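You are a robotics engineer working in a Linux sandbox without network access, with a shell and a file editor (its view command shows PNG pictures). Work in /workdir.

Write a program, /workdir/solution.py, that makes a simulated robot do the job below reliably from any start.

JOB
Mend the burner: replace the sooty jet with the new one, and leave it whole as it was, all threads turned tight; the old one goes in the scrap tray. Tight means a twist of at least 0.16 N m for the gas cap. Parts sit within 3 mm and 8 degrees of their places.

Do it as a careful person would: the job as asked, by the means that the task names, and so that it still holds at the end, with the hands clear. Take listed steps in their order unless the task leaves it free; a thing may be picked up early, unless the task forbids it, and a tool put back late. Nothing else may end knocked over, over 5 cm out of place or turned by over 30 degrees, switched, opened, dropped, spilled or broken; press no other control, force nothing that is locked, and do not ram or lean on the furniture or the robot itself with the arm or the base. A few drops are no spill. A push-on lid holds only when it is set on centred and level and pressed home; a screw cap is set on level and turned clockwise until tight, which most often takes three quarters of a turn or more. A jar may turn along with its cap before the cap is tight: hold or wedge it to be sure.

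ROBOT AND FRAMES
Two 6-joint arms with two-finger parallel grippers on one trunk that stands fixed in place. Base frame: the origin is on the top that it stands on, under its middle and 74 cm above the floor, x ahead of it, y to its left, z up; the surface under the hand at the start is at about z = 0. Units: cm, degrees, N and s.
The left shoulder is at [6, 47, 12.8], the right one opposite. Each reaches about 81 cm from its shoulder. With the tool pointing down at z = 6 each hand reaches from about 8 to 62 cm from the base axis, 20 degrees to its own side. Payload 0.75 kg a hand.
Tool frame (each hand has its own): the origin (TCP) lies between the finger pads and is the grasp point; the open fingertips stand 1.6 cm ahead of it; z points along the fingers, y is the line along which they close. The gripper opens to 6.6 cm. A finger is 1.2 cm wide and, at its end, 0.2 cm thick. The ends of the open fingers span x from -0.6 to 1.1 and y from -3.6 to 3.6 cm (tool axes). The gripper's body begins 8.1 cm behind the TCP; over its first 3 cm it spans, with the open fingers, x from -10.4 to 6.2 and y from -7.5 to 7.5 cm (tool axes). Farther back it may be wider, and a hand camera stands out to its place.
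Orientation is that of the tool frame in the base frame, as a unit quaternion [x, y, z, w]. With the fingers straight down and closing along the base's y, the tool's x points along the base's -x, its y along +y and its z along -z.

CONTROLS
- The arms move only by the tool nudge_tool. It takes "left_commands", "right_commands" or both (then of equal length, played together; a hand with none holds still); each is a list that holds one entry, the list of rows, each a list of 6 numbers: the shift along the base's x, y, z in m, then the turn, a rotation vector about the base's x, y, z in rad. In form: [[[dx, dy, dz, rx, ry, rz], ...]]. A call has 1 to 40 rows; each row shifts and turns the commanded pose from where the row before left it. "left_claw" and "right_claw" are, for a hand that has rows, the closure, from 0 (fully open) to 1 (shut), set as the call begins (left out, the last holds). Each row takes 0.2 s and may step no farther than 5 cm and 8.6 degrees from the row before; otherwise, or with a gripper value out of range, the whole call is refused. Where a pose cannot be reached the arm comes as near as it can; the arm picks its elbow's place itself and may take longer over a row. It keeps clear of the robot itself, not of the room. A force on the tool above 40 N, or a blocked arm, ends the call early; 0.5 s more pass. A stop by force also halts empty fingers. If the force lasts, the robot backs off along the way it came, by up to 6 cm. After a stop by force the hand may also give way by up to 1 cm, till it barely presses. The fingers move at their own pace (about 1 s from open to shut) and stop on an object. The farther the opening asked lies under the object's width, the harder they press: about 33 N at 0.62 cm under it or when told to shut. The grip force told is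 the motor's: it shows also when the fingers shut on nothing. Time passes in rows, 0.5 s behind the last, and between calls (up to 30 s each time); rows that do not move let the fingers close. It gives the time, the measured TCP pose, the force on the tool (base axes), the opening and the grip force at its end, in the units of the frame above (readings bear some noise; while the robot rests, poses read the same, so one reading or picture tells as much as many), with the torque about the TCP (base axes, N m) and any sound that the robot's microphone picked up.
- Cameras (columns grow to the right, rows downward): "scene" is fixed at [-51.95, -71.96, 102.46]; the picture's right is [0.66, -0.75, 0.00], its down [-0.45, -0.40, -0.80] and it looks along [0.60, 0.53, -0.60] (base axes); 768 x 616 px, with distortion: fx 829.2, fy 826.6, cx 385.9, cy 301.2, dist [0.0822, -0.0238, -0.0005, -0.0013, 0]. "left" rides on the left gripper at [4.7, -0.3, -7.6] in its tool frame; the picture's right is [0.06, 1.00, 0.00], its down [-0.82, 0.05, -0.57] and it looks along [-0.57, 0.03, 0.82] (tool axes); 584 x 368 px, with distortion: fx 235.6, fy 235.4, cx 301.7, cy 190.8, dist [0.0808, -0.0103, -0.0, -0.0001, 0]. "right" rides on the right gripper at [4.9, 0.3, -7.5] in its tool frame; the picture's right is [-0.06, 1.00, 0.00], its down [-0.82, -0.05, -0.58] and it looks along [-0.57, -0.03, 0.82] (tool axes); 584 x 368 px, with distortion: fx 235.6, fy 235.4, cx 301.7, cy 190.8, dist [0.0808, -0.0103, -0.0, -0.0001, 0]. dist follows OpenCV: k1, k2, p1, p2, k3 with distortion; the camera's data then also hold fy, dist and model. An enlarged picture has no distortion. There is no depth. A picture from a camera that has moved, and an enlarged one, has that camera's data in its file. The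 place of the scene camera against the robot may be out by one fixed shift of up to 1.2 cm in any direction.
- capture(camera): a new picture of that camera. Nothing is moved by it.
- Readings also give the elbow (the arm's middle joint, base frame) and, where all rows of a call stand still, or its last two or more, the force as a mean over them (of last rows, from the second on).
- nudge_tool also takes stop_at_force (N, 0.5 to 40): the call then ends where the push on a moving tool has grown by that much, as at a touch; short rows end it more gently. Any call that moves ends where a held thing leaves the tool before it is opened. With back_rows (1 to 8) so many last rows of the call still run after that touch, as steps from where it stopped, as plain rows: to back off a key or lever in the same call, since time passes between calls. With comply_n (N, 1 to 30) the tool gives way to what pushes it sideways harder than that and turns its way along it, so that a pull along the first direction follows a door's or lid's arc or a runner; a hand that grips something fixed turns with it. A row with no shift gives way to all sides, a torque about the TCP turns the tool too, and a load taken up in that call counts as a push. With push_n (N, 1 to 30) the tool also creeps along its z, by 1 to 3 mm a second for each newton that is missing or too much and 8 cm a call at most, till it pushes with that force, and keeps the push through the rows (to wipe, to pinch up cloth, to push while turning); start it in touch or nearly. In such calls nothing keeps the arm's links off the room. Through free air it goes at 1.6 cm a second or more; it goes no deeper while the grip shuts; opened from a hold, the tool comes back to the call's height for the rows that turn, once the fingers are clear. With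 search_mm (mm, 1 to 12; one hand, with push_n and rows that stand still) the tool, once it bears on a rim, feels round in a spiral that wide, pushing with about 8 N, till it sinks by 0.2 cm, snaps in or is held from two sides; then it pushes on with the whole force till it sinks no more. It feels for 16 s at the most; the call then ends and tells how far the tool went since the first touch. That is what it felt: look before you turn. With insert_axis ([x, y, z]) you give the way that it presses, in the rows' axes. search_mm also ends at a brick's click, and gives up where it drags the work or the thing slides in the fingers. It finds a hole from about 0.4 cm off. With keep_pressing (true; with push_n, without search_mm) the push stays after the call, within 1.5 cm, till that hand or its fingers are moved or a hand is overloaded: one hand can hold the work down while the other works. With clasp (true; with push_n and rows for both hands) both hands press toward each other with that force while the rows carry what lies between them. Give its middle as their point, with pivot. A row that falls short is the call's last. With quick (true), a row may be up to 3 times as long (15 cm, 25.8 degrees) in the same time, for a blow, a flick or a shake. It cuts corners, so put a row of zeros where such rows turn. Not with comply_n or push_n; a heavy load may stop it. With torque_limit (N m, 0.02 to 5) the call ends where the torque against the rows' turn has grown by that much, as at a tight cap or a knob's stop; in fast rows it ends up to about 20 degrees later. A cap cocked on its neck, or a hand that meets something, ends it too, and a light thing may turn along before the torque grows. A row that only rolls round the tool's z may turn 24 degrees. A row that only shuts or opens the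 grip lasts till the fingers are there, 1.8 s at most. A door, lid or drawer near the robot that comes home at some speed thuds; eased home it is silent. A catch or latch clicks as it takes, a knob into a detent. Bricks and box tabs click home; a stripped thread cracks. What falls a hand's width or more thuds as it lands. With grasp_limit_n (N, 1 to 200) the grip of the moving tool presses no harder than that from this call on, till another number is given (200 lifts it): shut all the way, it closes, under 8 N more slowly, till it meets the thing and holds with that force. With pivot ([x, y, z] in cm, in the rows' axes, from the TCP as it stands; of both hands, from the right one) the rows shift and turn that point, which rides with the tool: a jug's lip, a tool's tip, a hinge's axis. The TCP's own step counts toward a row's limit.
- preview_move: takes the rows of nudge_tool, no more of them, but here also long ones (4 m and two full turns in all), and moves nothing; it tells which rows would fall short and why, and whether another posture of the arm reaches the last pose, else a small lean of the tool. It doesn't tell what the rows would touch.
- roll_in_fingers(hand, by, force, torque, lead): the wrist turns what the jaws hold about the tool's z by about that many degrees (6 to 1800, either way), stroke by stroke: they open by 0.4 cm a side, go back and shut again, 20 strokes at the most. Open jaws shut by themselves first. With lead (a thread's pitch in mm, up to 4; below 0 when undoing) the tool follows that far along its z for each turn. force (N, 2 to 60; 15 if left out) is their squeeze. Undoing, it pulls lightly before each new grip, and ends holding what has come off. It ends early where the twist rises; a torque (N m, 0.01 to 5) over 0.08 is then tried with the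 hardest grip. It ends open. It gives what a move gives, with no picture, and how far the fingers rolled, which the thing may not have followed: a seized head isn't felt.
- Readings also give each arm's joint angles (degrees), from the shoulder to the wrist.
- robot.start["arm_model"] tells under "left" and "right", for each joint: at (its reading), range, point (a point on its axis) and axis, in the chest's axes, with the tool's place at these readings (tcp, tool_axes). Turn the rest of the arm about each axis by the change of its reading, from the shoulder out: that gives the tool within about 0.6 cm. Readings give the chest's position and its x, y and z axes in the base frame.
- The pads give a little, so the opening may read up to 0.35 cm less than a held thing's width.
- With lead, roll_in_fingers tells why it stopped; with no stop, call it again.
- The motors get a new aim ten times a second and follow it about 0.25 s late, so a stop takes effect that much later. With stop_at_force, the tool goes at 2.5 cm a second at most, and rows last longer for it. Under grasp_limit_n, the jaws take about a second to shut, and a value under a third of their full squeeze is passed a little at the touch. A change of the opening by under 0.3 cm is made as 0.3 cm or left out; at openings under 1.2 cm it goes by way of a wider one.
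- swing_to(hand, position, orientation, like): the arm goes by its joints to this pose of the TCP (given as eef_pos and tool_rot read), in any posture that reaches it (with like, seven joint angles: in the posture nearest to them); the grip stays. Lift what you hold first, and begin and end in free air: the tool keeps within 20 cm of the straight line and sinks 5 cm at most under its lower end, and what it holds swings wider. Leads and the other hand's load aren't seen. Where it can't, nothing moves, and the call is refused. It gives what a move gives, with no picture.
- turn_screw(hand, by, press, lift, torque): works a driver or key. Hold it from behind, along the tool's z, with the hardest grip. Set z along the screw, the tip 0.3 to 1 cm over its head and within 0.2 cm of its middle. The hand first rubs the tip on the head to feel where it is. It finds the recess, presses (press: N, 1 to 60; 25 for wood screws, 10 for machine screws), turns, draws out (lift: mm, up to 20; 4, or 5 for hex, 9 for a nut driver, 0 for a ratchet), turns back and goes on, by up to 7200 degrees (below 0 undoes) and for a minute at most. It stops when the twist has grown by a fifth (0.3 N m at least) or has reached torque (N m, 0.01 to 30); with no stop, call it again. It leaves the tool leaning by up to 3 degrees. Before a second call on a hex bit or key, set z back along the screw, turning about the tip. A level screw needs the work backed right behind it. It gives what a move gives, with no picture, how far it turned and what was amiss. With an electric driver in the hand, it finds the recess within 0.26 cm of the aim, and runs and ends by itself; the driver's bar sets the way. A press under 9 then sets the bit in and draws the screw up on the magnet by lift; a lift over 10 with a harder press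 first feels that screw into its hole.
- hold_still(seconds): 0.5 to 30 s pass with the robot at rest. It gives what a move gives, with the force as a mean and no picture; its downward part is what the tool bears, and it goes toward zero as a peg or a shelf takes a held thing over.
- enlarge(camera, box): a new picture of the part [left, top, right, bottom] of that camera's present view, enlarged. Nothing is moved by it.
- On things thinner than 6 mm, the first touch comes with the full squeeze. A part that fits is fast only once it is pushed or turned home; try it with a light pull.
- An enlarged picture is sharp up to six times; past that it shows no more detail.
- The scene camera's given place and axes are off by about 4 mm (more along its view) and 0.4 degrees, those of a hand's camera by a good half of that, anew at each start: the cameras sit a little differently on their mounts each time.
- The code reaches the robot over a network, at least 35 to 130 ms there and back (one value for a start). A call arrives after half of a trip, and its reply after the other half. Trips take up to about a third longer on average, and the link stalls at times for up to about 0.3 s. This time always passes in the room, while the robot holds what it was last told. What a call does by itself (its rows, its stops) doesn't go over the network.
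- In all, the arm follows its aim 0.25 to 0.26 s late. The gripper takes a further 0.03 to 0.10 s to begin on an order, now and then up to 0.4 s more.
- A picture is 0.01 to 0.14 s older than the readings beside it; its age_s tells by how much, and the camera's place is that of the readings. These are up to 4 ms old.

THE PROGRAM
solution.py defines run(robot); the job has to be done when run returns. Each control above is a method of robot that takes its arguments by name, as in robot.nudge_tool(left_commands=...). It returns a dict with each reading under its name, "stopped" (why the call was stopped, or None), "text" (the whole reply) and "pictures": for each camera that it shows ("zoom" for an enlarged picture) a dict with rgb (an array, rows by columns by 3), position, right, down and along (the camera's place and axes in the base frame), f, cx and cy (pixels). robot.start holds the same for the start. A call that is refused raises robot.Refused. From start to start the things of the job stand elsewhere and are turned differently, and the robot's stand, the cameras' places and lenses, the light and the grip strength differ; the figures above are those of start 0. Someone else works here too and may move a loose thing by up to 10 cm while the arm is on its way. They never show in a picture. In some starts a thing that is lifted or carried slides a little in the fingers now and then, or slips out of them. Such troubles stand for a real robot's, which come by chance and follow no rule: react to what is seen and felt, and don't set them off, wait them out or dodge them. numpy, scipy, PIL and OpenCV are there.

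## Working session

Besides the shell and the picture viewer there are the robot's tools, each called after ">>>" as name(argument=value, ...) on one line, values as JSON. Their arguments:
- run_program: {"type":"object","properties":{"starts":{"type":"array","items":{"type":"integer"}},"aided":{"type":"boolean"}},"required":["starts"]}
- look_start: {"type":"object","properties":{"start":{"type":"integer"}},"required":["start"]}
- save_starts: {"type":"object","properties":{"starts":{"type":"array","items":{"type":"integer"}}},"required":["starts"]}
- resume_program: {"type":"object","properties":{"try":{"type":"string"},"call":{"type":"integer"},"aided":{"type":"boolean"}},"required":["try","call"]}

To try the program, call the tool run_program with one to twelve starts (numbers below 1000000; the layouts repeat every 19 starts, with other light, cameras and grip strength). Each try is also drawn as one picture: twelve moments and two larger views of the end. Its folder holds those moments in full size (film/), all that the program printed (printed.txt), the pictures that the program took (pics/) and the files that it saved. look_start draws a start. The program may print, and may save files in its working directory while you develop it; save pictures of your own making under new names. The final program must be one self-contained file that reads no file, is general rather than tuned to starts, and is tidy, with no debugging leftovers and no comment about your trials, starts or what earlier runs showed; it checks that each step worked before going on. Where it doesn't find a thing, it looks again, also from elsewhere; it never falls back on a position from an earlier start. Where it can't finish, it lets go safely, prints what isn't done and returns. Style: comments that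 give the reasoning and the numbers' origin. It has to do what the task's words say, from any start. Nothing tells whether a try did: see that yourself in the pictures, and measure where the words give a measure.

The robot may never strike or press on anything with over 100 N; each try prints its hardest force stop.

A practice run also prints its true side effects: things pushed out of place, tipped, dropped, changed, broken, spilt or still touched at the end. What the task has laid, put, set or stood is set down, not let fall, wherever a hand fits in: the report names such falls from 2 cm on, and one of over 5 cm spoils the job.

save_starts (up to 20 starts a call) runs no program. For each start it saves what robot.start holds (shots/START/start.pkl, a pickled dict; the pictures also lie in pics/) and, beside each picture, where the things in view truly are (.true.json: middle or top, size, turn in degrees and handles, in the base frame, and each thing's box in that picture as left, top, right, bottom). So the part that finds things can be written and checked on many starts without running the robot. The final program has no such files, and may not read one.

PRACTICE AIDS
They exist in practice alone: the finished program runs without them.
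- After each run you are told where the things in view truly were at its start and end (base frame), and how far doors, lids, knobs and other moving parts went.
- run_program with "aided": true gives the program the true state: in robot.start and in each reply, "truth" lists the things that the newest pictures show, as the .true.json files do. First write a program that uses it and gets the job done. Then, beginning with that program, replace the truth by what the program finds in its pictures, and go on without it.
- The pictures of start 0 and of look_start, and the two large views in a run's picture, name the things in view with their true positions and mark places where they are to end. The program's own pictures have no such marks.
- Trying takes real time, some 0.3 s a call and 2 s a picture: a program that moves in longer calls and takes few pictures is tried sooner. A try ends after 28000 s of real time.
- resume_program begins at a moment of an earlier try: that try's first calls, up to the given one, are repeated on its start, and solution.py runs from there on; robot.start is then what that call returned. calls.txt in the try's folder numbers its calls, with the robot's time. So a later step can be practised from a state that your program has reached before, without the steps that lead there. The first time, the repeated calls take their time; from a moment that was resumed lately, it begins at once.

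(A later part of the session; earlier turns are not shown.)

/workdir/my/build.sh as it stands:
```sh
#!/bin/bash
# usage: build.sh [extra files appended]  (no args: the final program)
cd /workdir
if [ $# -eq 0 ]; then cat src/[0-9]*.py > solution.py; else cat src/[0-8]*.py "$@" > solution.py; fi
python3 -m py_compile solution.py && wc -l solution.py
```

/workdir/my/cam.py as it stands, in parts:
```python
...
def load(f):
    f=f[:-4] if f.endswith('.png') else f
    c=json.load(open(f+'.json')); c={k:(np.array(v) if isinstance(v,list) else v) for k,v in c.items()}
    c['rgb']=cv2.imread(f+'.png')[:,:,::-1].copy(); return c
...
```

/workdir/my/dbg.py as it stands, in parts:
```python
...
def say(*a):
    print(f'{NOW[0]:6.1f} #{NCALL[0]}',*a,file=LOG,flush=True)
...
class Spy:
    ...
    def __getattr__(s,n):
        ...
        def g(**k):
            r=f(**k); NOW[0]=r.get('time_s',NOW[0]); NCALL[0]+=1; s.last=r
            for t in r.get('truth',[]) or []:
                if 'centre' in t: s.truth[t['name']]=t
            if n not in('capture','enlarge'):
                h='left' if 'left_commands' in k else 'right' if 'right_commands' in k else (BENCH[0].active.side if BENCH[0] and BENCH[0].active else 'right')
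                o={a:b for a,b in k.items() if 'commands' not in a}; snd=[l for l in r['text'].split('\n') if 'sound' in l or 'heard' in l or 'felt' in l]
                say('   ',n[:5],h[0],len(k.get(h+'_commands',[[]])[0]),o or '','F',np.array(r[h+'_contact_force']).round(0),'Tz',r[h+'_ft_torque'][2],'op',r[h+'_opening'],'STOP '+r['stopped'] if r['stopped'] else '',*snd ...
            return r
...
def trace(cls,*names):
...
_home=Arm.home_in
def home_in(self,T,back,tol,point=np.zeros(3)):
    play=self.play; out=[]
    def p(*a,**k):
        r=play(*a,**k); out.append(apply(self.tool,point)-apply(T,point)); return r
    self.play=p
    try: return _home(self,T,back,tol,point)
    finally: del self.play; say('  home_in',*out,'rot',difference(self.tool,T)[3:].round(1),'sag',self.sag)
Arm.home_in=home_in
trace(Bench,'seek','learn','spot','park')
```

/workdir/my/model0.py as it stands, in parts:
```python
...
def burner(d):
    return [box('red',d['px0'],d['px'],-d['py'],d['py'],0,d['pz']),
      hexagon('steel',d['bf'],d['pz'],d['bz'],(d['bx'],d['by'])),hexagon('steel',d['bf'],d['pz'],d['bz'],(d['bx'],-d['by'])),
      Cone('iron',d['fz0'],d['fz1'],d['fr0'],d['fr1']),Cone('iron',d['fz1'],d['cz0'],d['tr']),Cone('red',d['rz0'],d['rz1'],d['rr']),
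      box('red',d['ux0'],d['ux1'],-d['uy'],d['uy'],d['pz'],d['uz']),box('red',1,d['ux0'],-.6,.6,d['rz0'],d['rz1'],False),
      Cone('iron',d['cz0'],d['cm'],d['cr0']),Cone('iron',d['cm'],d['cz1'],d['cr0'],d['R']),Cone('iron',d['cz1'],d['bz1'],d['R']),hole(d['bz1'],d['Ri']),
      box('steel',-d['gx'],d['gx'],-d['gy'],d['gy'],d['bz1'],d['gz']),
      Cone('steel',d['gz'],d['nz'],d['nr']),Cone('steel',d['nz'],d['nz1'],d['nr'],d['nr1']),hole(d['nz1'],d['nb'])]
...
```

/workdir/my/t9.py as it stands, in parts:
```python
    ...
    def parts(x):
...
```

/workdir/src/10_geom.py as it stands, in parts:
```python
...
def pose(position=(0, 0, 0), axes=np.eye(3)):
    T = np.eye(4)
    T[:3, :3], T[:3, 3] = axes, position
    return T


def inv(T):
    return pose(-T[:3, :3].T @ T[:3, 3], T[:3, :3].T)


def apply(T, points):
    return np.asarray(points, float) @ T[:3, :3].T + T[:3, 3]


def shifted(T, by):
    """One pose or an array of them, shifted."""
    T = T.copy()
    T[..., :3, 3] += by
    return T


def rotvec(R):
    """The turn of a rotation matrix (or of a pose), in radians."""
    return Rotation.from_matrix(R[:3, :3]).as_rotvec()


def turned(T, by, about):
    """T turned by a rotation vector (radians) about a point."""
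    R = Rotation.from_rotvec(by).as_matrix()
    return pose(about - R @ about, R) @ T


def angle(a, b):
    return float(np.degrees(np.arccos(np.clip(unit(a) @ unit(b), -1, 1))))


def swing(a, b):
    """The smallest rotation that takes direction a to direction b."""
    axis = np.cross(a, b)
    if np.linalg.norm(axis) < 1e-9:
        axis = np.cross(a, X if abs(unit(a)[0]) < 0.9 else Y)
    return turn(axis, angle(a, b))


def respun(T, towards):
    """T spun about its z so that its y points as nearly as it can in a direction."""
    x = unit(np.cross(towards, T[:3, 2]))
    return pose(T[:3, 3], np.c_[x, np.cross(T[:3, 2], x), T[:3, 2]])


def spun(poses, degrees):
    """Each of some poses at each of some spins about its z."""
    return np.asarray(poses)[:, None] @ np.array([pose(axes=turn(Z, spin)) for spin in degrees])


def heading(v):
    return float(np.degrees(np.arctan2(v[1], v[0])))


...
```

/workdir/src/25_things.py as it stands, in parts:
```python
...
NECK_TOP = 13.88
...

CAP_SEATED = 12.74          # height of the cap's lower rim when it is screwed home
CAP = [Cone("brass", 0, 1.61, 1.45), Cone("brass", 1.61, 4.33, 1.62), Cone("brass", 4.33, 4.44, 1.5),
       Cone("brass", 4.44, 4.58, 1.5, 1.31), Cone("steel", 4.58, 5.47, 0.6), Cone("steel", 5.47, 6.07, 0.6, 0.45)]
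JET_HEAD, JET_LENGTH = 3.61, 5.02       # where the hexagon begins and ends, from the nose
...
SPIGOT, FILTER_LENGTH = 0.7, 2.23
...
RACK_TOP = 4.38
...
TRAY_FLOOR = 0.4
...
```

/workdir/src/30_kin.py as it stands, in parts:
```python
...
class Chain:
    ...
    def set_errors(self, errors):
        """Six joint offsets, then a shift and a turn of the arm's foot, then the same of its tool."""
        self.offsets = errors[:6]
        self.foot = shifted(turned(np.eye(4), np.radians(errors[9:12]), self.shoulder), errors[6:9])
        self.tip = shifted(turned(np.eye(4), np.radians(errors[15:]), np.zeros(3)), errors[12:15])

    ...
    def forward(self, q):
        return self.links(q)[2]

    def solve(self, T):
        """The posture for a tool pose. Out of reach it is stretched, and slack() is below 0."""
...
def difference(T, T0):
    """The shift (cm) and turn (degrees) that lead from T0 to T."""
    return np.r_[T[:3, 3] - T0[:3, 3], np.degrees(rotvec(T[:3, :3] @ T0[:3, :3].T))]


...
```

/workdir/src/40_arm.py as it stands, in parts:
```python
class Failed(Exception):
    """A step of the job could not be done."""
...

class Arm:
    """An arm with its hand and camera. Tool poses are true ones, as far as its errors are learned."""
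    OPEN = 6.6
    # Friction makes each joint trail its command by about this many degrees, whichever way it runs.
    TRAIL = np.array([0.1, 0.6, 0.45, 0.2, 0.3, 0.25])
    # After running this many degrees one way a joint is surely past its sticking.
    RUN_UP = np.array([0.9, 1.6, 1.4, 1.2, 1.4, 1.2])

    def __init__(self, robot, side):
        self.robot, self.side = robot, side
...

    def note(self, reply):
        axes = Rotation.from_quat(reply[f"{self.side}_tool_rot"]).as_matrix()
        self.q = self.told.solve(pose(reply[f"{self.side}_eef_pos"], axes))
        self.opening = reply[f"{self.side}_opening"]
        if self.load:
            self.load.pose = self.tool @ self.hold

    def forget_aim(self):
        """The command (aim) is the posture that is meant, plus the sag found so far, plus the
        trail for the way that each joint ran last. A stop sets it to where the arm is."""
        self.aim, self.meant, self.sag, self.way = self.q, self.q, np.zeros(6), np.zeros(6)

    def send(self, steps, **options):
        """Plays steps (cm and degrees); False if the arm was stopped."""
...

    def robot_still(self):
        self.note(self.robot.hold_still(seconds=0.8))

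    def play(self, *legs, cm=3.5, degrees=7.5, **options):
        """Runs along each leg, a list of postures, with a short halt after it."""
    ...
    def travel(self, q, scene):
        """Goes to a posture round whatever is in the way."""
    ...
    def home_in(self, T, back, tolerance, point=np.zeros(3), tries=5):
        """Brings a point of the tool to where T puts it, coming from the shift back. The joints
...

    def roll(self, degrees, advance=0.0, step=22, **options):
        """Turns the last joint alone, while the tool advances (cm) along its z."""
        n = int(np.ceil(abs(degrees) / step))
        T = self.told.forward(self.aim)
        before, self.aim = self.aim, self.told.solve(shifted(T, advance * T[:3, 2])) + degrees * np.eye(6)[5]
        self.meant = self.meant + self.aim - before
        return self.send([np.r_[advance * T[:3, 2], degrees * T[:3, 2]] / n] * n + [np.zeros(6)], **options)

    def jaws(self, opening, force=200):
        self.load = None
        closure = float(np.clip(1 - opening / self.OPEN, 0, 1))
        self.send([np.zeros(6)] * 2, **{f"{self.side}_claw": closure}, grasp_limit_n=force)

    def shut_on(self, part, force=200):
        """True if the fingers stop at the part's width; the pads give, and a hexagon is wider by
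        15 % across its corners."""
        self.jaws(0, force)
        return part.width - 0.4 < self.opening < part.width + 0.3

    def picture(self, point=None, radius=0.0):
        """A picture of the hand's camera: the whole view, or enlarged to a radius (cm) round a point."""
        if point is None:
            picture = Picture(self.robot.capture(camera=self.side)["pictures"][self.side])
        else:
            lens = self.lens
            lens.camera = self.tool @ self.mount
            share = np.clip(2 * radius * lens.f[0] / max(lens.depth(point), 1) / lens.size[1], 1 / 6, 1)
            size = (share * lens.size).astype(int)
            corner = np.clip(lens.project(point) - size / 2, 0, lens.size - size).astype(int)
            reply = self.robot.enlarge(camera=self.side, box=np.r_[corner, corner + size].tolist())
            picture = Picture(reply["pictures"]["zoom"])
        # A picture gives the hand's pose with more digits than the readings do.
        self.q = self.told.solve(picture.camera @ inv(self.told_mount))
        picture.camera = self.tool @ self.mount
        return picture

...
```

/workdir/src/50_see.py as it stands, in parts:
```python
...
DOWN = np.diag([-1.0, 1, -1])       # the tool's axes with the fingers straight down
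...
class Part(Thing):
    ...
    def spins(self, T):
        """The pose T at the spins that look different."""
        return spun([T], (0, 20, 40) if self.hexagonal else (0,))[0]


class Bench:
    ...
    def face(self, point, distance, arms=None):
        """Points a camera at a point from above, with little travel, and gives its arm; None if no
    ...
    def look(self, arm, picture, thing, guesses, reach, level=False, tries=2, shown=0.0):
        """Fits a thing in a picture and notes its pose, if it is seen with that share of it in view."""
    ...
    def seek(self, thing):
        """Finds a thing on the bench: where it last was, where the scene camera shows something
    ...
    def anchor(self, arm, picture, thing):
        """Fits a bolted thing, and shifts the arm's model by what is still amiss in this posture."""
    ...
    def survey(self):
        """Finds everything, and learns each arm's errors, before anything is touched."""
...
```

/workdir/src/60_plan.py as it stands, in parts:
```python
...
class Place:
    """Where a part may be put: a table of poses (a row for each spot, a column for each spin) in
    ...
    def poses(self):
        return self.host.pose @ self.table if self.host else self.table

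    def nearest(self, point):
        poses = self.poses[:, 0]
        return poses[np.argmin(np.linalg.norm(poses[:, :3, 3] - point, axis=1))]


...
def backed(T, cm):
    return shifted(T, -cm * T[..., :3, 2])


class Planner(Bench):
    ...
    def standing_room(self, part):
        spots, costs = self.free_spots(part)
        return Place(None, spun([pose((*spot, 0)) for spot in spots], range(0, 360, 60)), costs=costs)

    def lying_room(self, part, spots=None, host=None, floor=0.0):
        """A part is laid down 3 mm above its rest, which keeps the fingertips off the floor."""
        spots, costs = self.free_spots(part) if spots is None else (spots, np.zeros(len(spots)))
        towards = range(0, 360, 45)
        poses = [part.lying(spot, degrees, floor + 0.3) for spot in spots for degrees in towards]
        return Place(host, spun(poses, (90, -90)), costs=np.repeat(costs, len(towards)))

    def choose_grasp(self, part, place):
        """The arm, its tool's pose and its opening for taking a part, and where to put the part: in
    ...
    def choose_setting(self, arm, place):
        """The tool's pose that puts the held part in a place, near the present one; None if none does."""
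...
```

```bash
cd /workdir && export OMP_NUM_THREADS=1; (timeout 500 python3 my/t21.py 1 3 4 5 6 7 8 9 > my/o1.txt & timeout 500 python3 my/t21.py 10 11 13 14 15 16 17 18 > my/o2.txt; wait); cat my/o1.txt my/o2.txt | grep -v "gas f" | awk '/^[0-9]/{print; n=0; next} {n++; if ($1!="gas" || n==1) print}' | cut -c1-140
```

```text
1 [27.  2.]
   gas c l sl  -15 op 1.8 lean  15 side   0 [ -59   25   68  -15   84 -103] -> [10 18  3] [-79  10 119  -5  66 -16]  3.3s
   sooty l sl  -70 op 1.8 lean  70 side   0 [-42  22 102 -79  69 -61] -> [27 38  1] [-31 -19 153  10  36 -39]  0.9s
   new j r sl  -80 op 1.8 lean   1 side   0 [ 34  30  87   1  62 -65] -> [27  2 13] [45 29 97 90 72 55]  0.5s
3 [22.  2.]
   gas c l sl   -0 op 1.8 lean   0 side   0 [-70  25  67   0  89   5] -> [40 36  3] [-18  11 115   0  54 -18]  3.0s
   sooty l sl  -80 op 1.8 lean  80 side   0 [-46  20 113 -93  72 -48] -> [22 38  1] [-34 -22 155   1  46 -35]  1.2s
   new j l sl  -70 op 1.8 lean  11 side   0 [-78  46  59  -4  64  20] -> [22  2 13] [-46  24  98 -73  79 -60]  0.9s
4 [ 22. -13.]
   gas c r sl   -0 op 1.8 lean   0 side   0 [65  4 96  0 80  5] -> [16  6  3] [79 43 60  0 76 19]  3.0s
   sooty l sl  -70 op 1.8 lean  70 side   0 [-59  36  77 -80  56 -76] -> [22 23  1] [-48  -6 141 -13  37  52]  0.9s
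   new j r sl  -80 op 1.8 lean   1 side   0 [ 35  -2 137  -1  46 115] -> [ 22 -13  13] [ 32  18 117  74  92  44]  0.6s
5 [ 22. -13.]
   gas c r sl   -0 op 1.8 lean   0 side   0 [65  4 96  0 80  5] -> [ 40 -36   3] [ 18  11 115   0  54  18]  3.3s
   sooty l sl  -70 op 1.8 lean  70 side   0 [-59  36  77 -80  57 -76] -> [22 23  1] [-48  -6 141 -13  37  52]  0.9s
   new j r sl  -90 op 1.8 lean   9 side   0 [  58   -3  139   -8   37 -141] -> [ 22 -13  13] [ 98  21 122 -83  95 -37]  0.6s
6 [27.  2.]
   gas c l sl  -15 op 1.8 lean  15 side   0 [ -59   25   68  -15   84 -103] -> [10 18  3] [-79  10 119  -5  66 -16]  2.9s
   sooty l sl  -70 op 1.8 lean  70 side   0 [-42  21 102 -79  69 -61] -> [27 38  1] [-31 -19 153  10  36 -39]  1.1s
   new j r sl  -80 op 1.8 lean   1 side   0 [ 85   8 124  -1  48  45] -> [27  2 13] [45 29 97 90 72 55]  0.8s
7 [22. -3.]
   gas c r sl   -0 op 1.8 lean   0 side   0 [70 23 70  0 87 -5] -> [ 46 -42   3] [  7  18 104   0  58   7]  2.3s
   sooty l sl  -70 op 1.8 lean  70 side   0 [-52  22 101 -84  61 -62] -> [22 33  1] [-26 -18 153 -16  42  76]  1.0s
   new j r sl  -80 op 1.8 lean   1 side   0 [  56   13  116    1   52 -113] -> [22 -3 13] [ 44  27 101  81  85  52]  0.7s
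8 [27.  2.]
   gas c l sl  -15 op 1.8 lean  15 side   0 [ -59   25   68  -15   84 -103] -> [10 18  3] [-79  10 119  -5  66 -16]  3.0s
   sooty l sl  -70 op 1.8 lean  70 side   0 [-42  22 102 -79  69 -61] -> [27 38  1] [-31 -19 153  10  36 -39]  1.0s
   new j r sl  -80 op 1.8 lean   1 side   0 [ 70 -17 153   0  44   2] -> [27  2 13] [45 29 97 90 72 55]  0.6s
9 [27. -3.]
   gas c r sl   -0 op 1.8 lean   0 side   0 [64 27 63  0 90  4] -> [ 10 -18   3] [ 82   1 129   0  50  22]  2.4s
   sooty l sl  -70 op 1.8 lean  70 side   0 [-47  27  92 -80  66 -66] -> [27 33  1] [-43 -13 148  13  37 -53]  1.1s
   new j r sl  -80 op 1.8 lean   1 side   0 [ 50  20 104   0  55  19] -> [27 -3 13] [ 43  17 118 103  64  44]  0.7s
10 [27.  2.]
   gas c l sl  -15 op 1.8 lean  15 side   0 [ -59   25   68  -15   84 -103] -> [10 18  3] [-79  10 119  -5  66 -16]  3.1s
   sooty l sl  -70 op 1.8 lean  70 side   0 [-42  22 102 -79  69 -61] -> [27 38  1] [-31 -19 153  10  36 -39]  0.9s
   new j r sl  -70 op 0.8 lean  18 side -15 [ 54  44  64   7  55 -76] -> [27  2 13] [46 26 94 80 67 65]  0.6s
11 [27.  2.]
   gas c l sl  -15 op 1.8 lean  15 side   0 [ -59   25   68  -15   84 -103] -> [10 18  3] [-79  10 119  -5  66 -16]  2.7s
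   sooty l sl  -70 op 1.8 lean  70 side   0 [-42  22 102 -79  69 -61] -> [27 38  1] [-31 -19 153  10  36 -39]  1.1s
   new j l sl  -70 op 0.6 lean  18 side  15 [-80  20 107  15  39  13] -> [27  2 13] [-42  21 102 -79  70 -61]  0.8s
13 [22. -3.]
   gas c r sl   -0 op 1.8 lean   0 side   0 [70 23 70  0 87 -5] -> [ 40 -42   3] [  8   9 118   0  53   8]  2.4s
   sooty l sl  -70 op 1.8 lean  70 side   0 [-52  22 101 -84  61 -63] -> [22 33  1] [-26 -18 153 -16  42  75]  1.0s
   new j r sl  -80 op 1.8 lean   1 side   0 [  72   15  113    1   53 -145] -> [22 -3 13] [ 49  12 126 109  61  40]  0.7s
14 [22. -3.]
   gas c r sl   -0 op 1.8 lean   0 side   0 [70 23 70  0 87 -5] -> [ 40 -36   3] [ 18  11 115   0  54  18]  3.4s
   sooty l sl  -70 op 1.8 lean  70 side   0 [-52  22 101 -84  61 -63] -> [22 33  1] [-26 -18 153 -16  42  75]  1.0s
   new j r sl  -80 op 1.8 lean   1 side   0 [ 64 -11 147   1  44 -52] -> [22 -3 13] [ 44  27 101  81  85  52]  0.6s
15 [ 22. -13.]
   gas c r sl   -0 op 1.8 lean   0 side   0 [65  4 96  0 80  5] -> [16  6  3] [79 43 60  0 77 19]  2.7s
   sooty l sl  -70 op 1.8 lean  70 side   0 [-59  36  77 -80  57 -76] -> [22 23  1] [-48  -6 141 -13  37  52]  1.0s
   new j r sl  -80 op 1.8 lean   1 side   0 [ 76 -17 153  -1  44  40] -> [ 22 -13  13] [ 32  10 129  85  81  41]  0.6s
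16 [22. -8.]
   gas c r sl   -0 op 1.8 lean   0 side   0 [68 13 84  0 83 -7] -> [ 40 -42   3] [  8   9 118   0  53   8]  2.8s
   sooty l sl  -70 op 1.8 lean  70 side   0 [-56  29  90 -83  59 -68] -> [22 28  1] [-39 -13 148 -14  39  62]  0.9s
   new j r sl  -80 op 1.8 lean   1 side   0 [55 27 92  0 59 25] -> [22 -8 13] [ 39  22 110  78  88  48]  0.6s
17 [27. -8.]
   gas c r sl   -0 op 1.8 lean   0 side   0 [62 17 78  0 85  2] -> [ 10 -18   3] [ 82   1 129   0  50  22]  3.0s
   sooty l sl  -70 op 1.8 lean  70 side   0 [-51  34  81 -79  63 -72] -> [27 28  1] [-31  -5 140 -15  40  70]  0.9s
   new j r sl  -70 op 1.8 lean  11 side   0 [ 45   4 130 -15  42  76] -> [27 -8 13] [36 24 98 68 87 57]  0.6s
18 [22.  2.]
   gas c l sl   -0 op 1.8 lean   0 side   0 [-70  25  67   0  89   5] -> [40 36  3] [-18  11 115   0  54 -18]  2.5s
   sooty l sl  -70 op 1.8 lean  70 side   0 [-47  16 111 -83  65 -58] -> [22 38  1] [ -44  -10  145   10   53 -140]  1.0s
   new j r sl  -80 op 1.8 lean   1 side   0 [ 72 -16 152   1  43 -22] -> [22  2 13] [48 32 91 83 82 57]  0.7s
```

```bash
cd /workdir && python3 - <<'E'
p='src/40_arm.py'; s=open(p).read()
s=s.replace('''    def note(self, reply):
        axes = Rotation.from_quat(reply[f"{self.side}_tool_rot"]).as_matrix()
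        self.q = self.told.solve(pose(reply[f"{self.side}_eef_pos"], axes))
        self.opening = reply[f"{self.side}_opening"]
        if self.load:
            self.load.pose = self.tool @ self.hold
''','''    def note(self, reply):
        axes = Rotation.from_quat(reply[f"{self.side}_tool_rot"]).as_matrix()
        self.opening = reply[f"{self.side}_opening"]
        self.twist = axes[:, 2] @ reply[f"{self.side}_ft_torque"]
        self.note_pose(pose(reply[f"{self.side}_eef_pos"], axes))

    def note_pose(self, reading):
        self.q = self.told.solve(reading)
        if self.load:
            self.load.pose = self.tool @ self.hold
''')
s=s.replace('''        self.q = self.told.solve(picture.camera @ inv(self.told_mount))
''','''        self.note_pose(picture.camera @ inv(self.told_mount))
''')
s=s.replace('''                if self.load:
                    self.robot_still()
''','''                if self.load:       # the stop may have been a slip: let the fingers show it
                    self.note(self.robot.hold_still(seconds=0.8))
''')
s=s.replace('''    def robot_still(self):
        self.note(self.robot.hold_still(seconds=0.8))

''','')
s=s.replace('''class Arm:
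''','''class Stuck(Exception):
    """A part does not follow a light pull."""


class Arm:
''')
open(p,'w').write(s)
p='src/25_things.py'; s=open(p).read()
s=s.replace('''CAP_SEATED = 12.74          # height of the cap's lower rim when it is screwed home
''','''# The height of the cap's lower rim when it is screwed home and when it rests on the thread's start.
CAP_SEATED, CAP_LOOSE, PITCH = 12.74, 13.32, 0.15
''')
open(p,'w').write(s)
E
cat > src/70_job.py <<'E'
# ------------------------------------------------------------------------------------------------
# Handling the parts.
# ------------------------------------------------------------------------------------------------
def upright(host, height, depth, spots=((0, 0),)):
    return Place(host, spun([pose((*spot, height)) for spot in spots], ALL_ROUND), depth)


def followed(T, before, after, part):
    """The tool's pose T, moved as a part's axis has moved; the part's spin is left out."""
    old, new = apply(before, part.grip * Z), apply(after, part.grip * Z)
    return shifted(turned(T, rotvec(swing(before[:3, 2], after[:3, 2])), old), new - old)


def alike(T, other, cm, degrees):
    d = difference(T, other)
    return np.linalg.norm(d[:3]) < cm and np.linalg.norm(d[3:]) < degrees


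class Handler(Planner):
    def sight_host(self, arm, place, point):
        """Fits what holds a place, round a point of it. False if that had to be sought anew."""
        host = place.host if place else None
        if host is self.tray:
            picture = arm.picture(host.middle, host.radius + 2)
            if not self.look(arm, picture, host, [(host.pose, (1, 1, 0.15), (0.3, 0.3, 8))], 2.0, True):
                self.seek(host)
                return False
        elif isinstance(host, Part):
            self.locate(arm, host)
        elif host:
            self.anchor(arm, arm.picture(point, 7.0), host)
        return True

    def locate(self, arm, part):
        """Fits a part close to where it should be, from where the arm is."""
        place, T = part.place, part.pose
        if place and place.depth:
            self.sight_host(arm, place, part.middle)
            guesses, reach = [(T, 0.15, (1, 1, 20)) for T in part.spins(T)], 0.7
        elif abs(T[2, 2]) > 0.7:
            guesses, reach = [(T, (1, 1, 0.15), (1, 1, 20))], 1.5
        else:
            guesses, reach = [(turned(respun(T, Z), np.radians(yaw) * Z, part.middle), (1, 0.2, 1), (4, 10, 10))
                              for yaw in (0, -15, 15)], 1.5
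        picture = arm.picture(part.middle, part.radius + reach)
        return self.look(arm, picture, part, guesses, reach, reach > 1, tries=3)

    def sight_load(self, arm):
        """Fits the part in the fingers, where it may have slid or swung."""
        part = arm.load
        picture = arm.picture(part.middle, part.radius + 0.8)
        tool = arm.tool
        guesses = [(turned(T, np.radians(swung) * tool[:3, 1], tool[:3, 3] + tool[:3, 2]), 0.15, (3, 3, 20))
                   for swung in (0, -12, 12, -25, 25) for T in part.spins(part.pose)]
        if self.look(arm, picture, part, guesses, 0.8, tries=3):
            arm.hold = inv(tool) @ part.pose

    def sits(self, part, place):
        """Whether a part, as last seen, is in a place."""
        if place.host is self.tray:
            return (np.abs(apply(inv(self.tray.pose), part.middle)) < (4.6, 6.1, 2.0)).all()
        if not place.depth:
            return True
        seat = place.nearest(part.pose[:3, 3])
        return np.linalg.norm(part.middle - apply(seat, part.pivot)) < 0.3 and angle(part.pose[:3, 2], seat[:3, 2]) < 6

    def find_again(self, part, *places):
        """Finds a part that is not where it was thought to be: in one of these places, or on the bench."""
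        last = part.pose
        for place in places:
            if place and place.depth:
                part.place, part.pose = place, place.nearest(last[:3, 3])
                if np.linalg.norm(part.pose[:2, 3] - last[:2, 3]) < 3:
                    arm = self.face(part.middle + part.length * Z, 16)
                    if arm and self.locate(arm, part):
                        return
        part.place, part.pose = None, last
        self.seek(part)

    def pick(self, part, goal):
        """Takes a part. Gives the arm that holds it and the place to put it, or None after a miss."""
        for allowed in (0.3, 0.5, 0.8, 1.2):
            arm, T, opening, place = self.choose_grasp(part, goal)
            self.travel(arm, arm.chain.solve(backed(T, STAND_OFF)))
            arm.jaws(opening)
            arm.home_in(backed(T, 3.5), -1.5 * T[:3, 2], 1.0)
            before = part.pose
            if not self.locate(arm, part):
                self.find_again(part, part.place)
                continue
            planned, T = T, followed(T, before, part.pose, part)
            if alike(T, planned, allowed, 15 * allowed):
                break
        else:
            return None
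        if not (arm.home_in(T, -4 * T[:3, 2], 0.12, tries=3) and arm.shut_on(part)):
            arm.jaws(opening)
            arm.glide(backed(T, STAND_OFF))
            return None
        # The fingers have pushed the part's axis into their middle plane.
        hold = inv(arm.tool) @ part.pose
        flat = pose(apply(hold, part.grip * Z) * (1, 0, 1), swing(hold[:3, 2], hold[:3, 2] * (1, 0, 1)) @ hold[:3, :3])
        arm.load, arm.hold = part, flat @ pose(-part.grip * Z)
        T, height = arm.chain.forward(arm.meant), arm.tool[2, 3]
        arm.glide(shifted(T, 0.9 * Z), cm=0.4)
        if arm.tool[2, 3] < height + 0.35:
            arm.glide(T)
            self.let_go(arm)
            raise Stuck
        arm.glide(shifted(T, ((part.place.depth if part.place else 0) + 3) * Z))
        return arm, place

    def let_go(self, arm):
        arm.jaws(arm.load.width + GRIPS[0][1])
        arm.glide(backed(arm.chain.forward(arm.meant), STAND_OFF), cm=1.2)

    def insert(self, arm, T, depth):
        """Lowers the held part into or over its host till the tool is at T. False if it stays on the rim."""
        def home():
            return arm.tool[2, 3] < T[2, 3] + 0.25

        arm.home_in(shifted(T, (depth + 0.35) * Z), 1.5 * Z, 0.08, arm.hold[:3, 3])
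        arm.glide(shifted(T, -0.05 * Z), cm=0.5)
        if not home():
            arm.feel_in()
        return home()

    def put(self, arm, place):
        """Puts the held part in a place, or else lays it on the bench. True if it is then seen in the place."""
        part, goal = arm.load, place
        for attempt in range(8):
            T = self.choose_setting(arm, place) if attempt < 6 else None
            if T is None:
                place = self.lying_room(part)
                T = self.choose_setting(arm, place)
                if T is None:
                    raise Failed(f"there is no room to put the {part.name} down")
            self.travel(arm, arm.chain.solve(shifted(T, (place.depth + 3) * Z)))
            arm.home_in(shifted(T, (place.depth + 2) * Z), Z, 1.0)
            if not self.sight_host(arm, place, (T @ arm.hold)[:3, 3] + place.depth * Z):
                continue
            self.sight_load(arm)
            planned, T = T, self.choose_setting(arm, place)
            if T is None or not alike(T, planned, 1.2, 10):
                continue
            if not place.depth:
                arm.home_in(T, 2 * Z, 1.0, tries=1)
                break
            if self.insert(arm, T, place.depth):
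                break
            arm.glide(shifted(T, (place.depth + 3) * Z))
        else:
            raise Failed(f"the {part.name} could not be put down")
        self.let_go(arm)
        part.place = place
        if place.depth:
            part.pose = respun(place.nearest(part.pose[:3, 3]), part.pose[:3, 1])
        elif abs(part.pose[2, 2]) < 0.7:
            part.pose = shifted(part.pose, -0.3 * Z)
        if not self.locate(arm, part):
            self.find_again(part, place)
        return place is goal and self.sits(part, goal)

    def bring(self, part, goal):
        """Brings a part to a place, whatever slips or is moved on the way."""
        for _ in range(8):
            try:
                held = self.pick(part, goal)
                if held and self.put(*held) and held[1] is goal:
                    return
            except Lost:
                self.find_again(part, part.place, goal)
                if (goal.depth or goal.host is self.tray) and self.sits(part, goal):
                    return
        raise Failed(f"the {part.name} could not be brought to its place")


E
cat > src/80_cap.py <<'E'
# ------------------------------------------------------------------------------------------------
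# The job.
# ------------------------------------------------------------------------------------------------
class Job(Handler):
    STROKE = 160        # the last joint turns this far to either side; its stops are at 175

    def __init__(self, robot):
        super().__init__(robot)
        self.neck = upright(self.burner, NECK_TOP - JET_HEAD, JET_HEAD)
        filter_top = NECK_TOP - JET_HEAD + JET_LENGTH - SPIGOT + FILTER_LENGTH
        self.thread = upright(self.burner, CAP_LOOSE, filter_top - CAP_LOOSE)
        self.old_head, self.new_head = (upright(jet, JET_LENGTH - SPIGOT, SPIGOT) for jet in (self.old_jet, self.new_jet))
        self.shelf = upright(self.rack, RACK_TOP - SPIGOT, SPIGOT, ((0, 5.02), (0, -5.02)))

    def over_cap(self, roll):
        """Sets an open hand round the cap's knurl, upright and centred, so that its last joint alone turns it."""
        cap = self.cap
        arm = min(self.arms, key=lambda arm: np.linalg.norm(arm.chain.shoulder - cap.middle))

        def grasp():
            axis = (self.burner.pose[:2, 3] + cap.pose[:2, 3]) / 2
            q = arm.chain.solve(pose((*axis, cap.pose[2, 3] + cap.grip + 0.9), DOWN))
            return arm.chain.forward(np.r_[q[:5], roll])

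        self.travel(arm, arm.chain.solve(backed(grasp(), STAND_OFF)))
        arm.jaws(arm.OPEN)
        arm.home_in(backed(grasp(), 3), 2 * Z, 1.0)
        if not self.locate(arm, cap):
            raise Failed("the gas cap is not seen on the burner")
        arm.home_in(grasp(), 3 * Z, 0.08)
        return arm

    def unscrew(self, strokes):
        arm = None
        for _ in range(strokes):
            if arm:
                arm.roll(2 * self.STROKE)
            else:
                arm = self.over_cap(self.STROKE)
            if not arm.shut_on(self.cap):
                raise Failed("the fingers do not shut on the gas cap")
            rise = PITCH * self.STROKE / 180
            turned_well = arm.roll(-2 * self.STROKE, -rise)
            self.cap.pose[2, 3] = min(self.cap.pose[2, 3] + rise, CAP_LOOSE)
            arm.jaws(self.cap.width + 2)
            if not turned_well:
                arm.glide(backed(arm.tool, STAND_OFF))
                arm = None
        if arm:
            arm.glide(backed(arm.chain.forward(arm.meant), STAND_OFF), cm=1.2)

    def take_cap_off(self):
        self.cap.place = self.thread
        for part, place in ((self.old_jet, self.neck), (self.filter, self.old_head)):
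            part.place, part.pose = place, place.poses[0, 0]
        # The thread is four turns long, which is four and a half strokes.
        for strokes in (5, 2, 2, 3):
            self.unscrew(strokes)
            try:
                return self.bring(self.cap, self.standing_room(self.cap))
            except Stuck:
                continue
        raise Failed("the gas cap does not come off")


E
python3 - <<'E'
p='/workdir/src/40_arm.py'; s=open(p).read()
s=s.replace('''    def roll(self''','''    def feel_in(self):
        """Feels for the hole under the held part, and pushes the part down into it."""
        self.send([np.zeros(6)] * 2, push_n=6, search_mm=3, insert_axis=[0, 0, -1])
        self.forget_aim()

    def roll(self''')
open(p,'w').write(s)
p='/workdir/my/dbg.py'; s=open(p).read()
s=s.replace("def home_in(self,T,back,tol,point=np.zeros(3)):","def home_in(self,T,back,tol,point=np.zeros(3),tries=5):").replace("_home(self,T,back,tol,point)","_home(self,T,back,tol,point,tries)")
s=s.replace("finally: del self.play; say('  home_in',*out,'rot',difference(self.tool,T)[3:].round(1),'sag',self.sag)","finally: del self.play; say('  home_in',tol,*out,'rot',difference(self.tool,T)[3:].round(1))")
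s=s.replace("trace(Bench,'seek','learn','spot','park')",'''trace(Bench,'seek','learn','park'); trace(Handler,'pick','put','insert','find_again'); trace(Job,'unscrew','over_cap')
_glide=Arm.glide
def glide(self,T,*a,**k):
    r=_glide(self,T,*a,**k); say('  glide miss',difference(self.tool,T)); return r
Arm.glide=glide
_cg=Planner.choose_grasp
def cg(self,part,place):
    arm,T,op,to=r=_cg(self,part,place); h=inv(T)@part.pose
    say(f'  grasp {arm.side} slant {np.degrees(np.arctan2(-h[0,2],-h[2,2])):.0f} spread {op-part.width:.2f} lean {angle(T[:3,2],-Z):.0f} side {np.degrees(np.arcsin(T[2,1])):.0f}',arm.chain.solve(T).round(),'' if to is place else 'STAGE'); return r
Planner.choose_grasp=cg
def snap(job,tag):
    L=lambda a:None if a is None else np.asarray(a).tolist()
    pl={id(v):k for k,v in job.__dict__.items() if isinstance(v,Place)}
    st=dict(call=NCALL[0],active=job.active and job.active.side,things={t.name:(L(t.pose),pl.get(id(getattr(t,'place',None)))) for t in job.things},
      arms=[{k:L(getattr(a,k)) for k in('errors','mount','told_mount','q','aim','meant','sag','way','hold','opening')}|dict(load=a.load and a.load.name) for a in job.arms])
    open(f'snap_{tag}.txt','w').write(repr(st)); say('SNAP',tag)
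def restore(robot,st,start):
    keep=robot.start; robot.start=start; job=Job(robot); job.sure=.15; BENCH[0]=job; NCALL[0]=st['call']
    for t in job.things:
        T,p=st['things'][t.name]; t.pose=None if T is None else np.array(T); t.place=p and getattr(job,p)
    for a,d in zip(job.arms,st['arms']):
        for k,v in d.items(): setattr(a,k,np.array(v) if isinstance(v,list) else v)
        a.load=next((t for t in job.things if t.name==d['load']),None); a.chain.set_errors(a.errors)
        if a.side==st['active']: job.active=a
    return job
''')
s=s.replace("if 'sound' in l or 'heard' in l or 'felt' in l]","if 'sound' in l or 'heard' in l or 'felt' in l]; snd=[r['text']] if 'search_mm' in k or n=='roll_in_fingers' else snd")
s=s.replace("o={a:b for a,b in k.items() if 'commands' not in a}","o={a:round(b,2) if isinstance(b,float) else b for a,b in k.items() if 'commands' not in a and b!=200}")
open(p,'w').write(s)
E
cat > my/e4.py <<'E'
def run(robot):
    robot=Spy(robot); j=Job(robot); BENCH[0]=j
    try:
        j.survey(); snap(j,'survey')
        for t in j.things:
            if t.pose is not None: say(t.name,t.middle,round(heading(t.pose[:,0]),1),round(heading(t.pose[:,2]),1))
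        j.take_cap_off(); snap(j,'capoff')
        j.bring(j.filter,j.shelf); snap(j,'filterout')
        j.bring(j.old_jet,j.lying_room(j.old_jet,[(0,0)],j.tray,TRAY_FLOOR)); snap(j,'oldout')
        j.bring(j.new_jet,j.neck); snap(j,'newin')
        j.bring(j.filter,j.new_head); snap(j,'filterin')
        j.bring(j.cap,j.thread); snap(j,'capon')
    except Exception: print(traceback.format_exc()); say(traceback.format_exc())
E
my/build.sh my/dbg.py my/e4.py
```

```text
1582 solution.py
```

>>> run_program(starts=[4,3], aided=true)

```text
start 4: the program ran to its end; ended at 266 s after 133 calls; force stops 0; side effects: none; picture: runs/014_start4/film.png
truly, at the start (base frame, cm): new jet middle [27.9, -34.2, 0.6], turned 101.0 degrees; gas cap middle [22.0, -13.0, 15.8], turned -90.0 degrees; scrap tray top [22.0, 23.0, 0.4], turned -90.0 degrees; leaflet middle [57.2, -23.5, 13.3], turned -81.0 degrees; scrap tray middle [22.0, 23.0, 1.4], turned -90.0 degrees
truly, at the end (base frame, cm): new jet middle [27.9, -34.2, 0.6], turned 101.0 degrees; gas filter middle [22.2, -51.0, 4.8], turned -165.0 degrees; gas cap middle [15.4, 6.0, 3.1], turned 54.0 degrees; sooty jet middle [22.0, -13.0, 12.8], turned -90.0 degrees; scrap tray top [22.0, 23.0, 0.4], turned -90.0 degrees; scrap tray middle [22.0, 23.0, 1.4], turned -90.0 degrees; leaflet middle [57.2, -23.5, 13.3], turned -81.0 degrees
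truly, parts that move: ball valve lever turns from 90 (shut) to 0 (open) degrees: 0 at the start, 0 to 0 on the way, 0 at the end
Traceback (most recent call last):
  File "solution.py", line 1578, in run
    j.bring(j.old_jet,j.lying_room(j.old_jet,[(0,0)],j.tray,TRAY_FLOOR)); snap(j,'oldout')
    ~~~~~~~^^^^^^^^^^^^^^^^^^^^^^^^^^^^^^^^^^^^^^^^^^^^^^^^^^^^^^^^^^^^^
  File "solution.py", line 1409, in bring
    held = self.pick(part, goal)
  File "solution.py", line 1532, in g
    return f(self,*a,**k)
  File "solution.py", line 1350, in pick
    raise Stuck
<run_path>.Stuck

start 3: the program ran to its end; ended at 265 s after 131 calls; force stops 0; side effects: none; picture: runs/014_start3/film.png
truly, at the start (base frame, cm): new jet middle [16.7, -12.5, 0.6], turned 83.0 degrees; gas cap middle [22.0, 2.0, 15.8], turned -90.0 degrees; scrap tray top [22.0, 38.0, 0.4], turned -90.0 degrees; scrap tray middle [22.0, 38.0, 1.4], turned -90.0 degrees; ball valve lever middle [63.2, -52.0, 4.8], turned to 0.0 degrees (shut 90.0, open 0.0)
truly, at the end (base frame, cm): new jet middle [16.7, -12.5, 0.6], turned 83.0 degrees; gas filter middle [21.9, -36.2, 4.8], turned 91.0 degrees; gas cap middle [45.0, 24.9, 3.1], turned 77.0 degrees; sooty jet middle [22.0, 2.0, 12.8], turned -89.0 degrees; scrap tray top [22.0, 38.0, 0.4], turned -90.0 degrees; leaflet middle [54.7, -9.4, 13.3], turned -75.0 degrees; scrap tray middle [22.0, 38.0, 1.4], turned -90.0 degrees; ball valve lever middle [63.2, -52.0, 4.8], turned to 0.0 degrees (shut 90.0, open 0.0)
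truly, parts that move: ball valve lever turns from 90 (shut) to 0 (open) degrees: 0 at the start, 0 to 0 on the way, 0 at the end
Traceback (most recent call last):
  File "solution.py", line 1578, in run
    j.bring(j.old_jet,j.lying_room(j.old_jet,[(0,0)],j.tray,TRAY_FLOOR)); snap(j,'oldout')
    ~~~~~~~^^^^^^^^^^^^^^^^^^^^^^^^^^^^^^^^^^^^^^^^^^^^^^^^^^^^^^^^^^^^^
  File "solution.py", line 1409, in bring
    held = self.pick(part, goal)
  File "solution.py", line 1532, in g
    return f(self,*a,**k)
  File "solution.py", line 1350, in pick
    raise Stuck
<run_path>.Stuck
```

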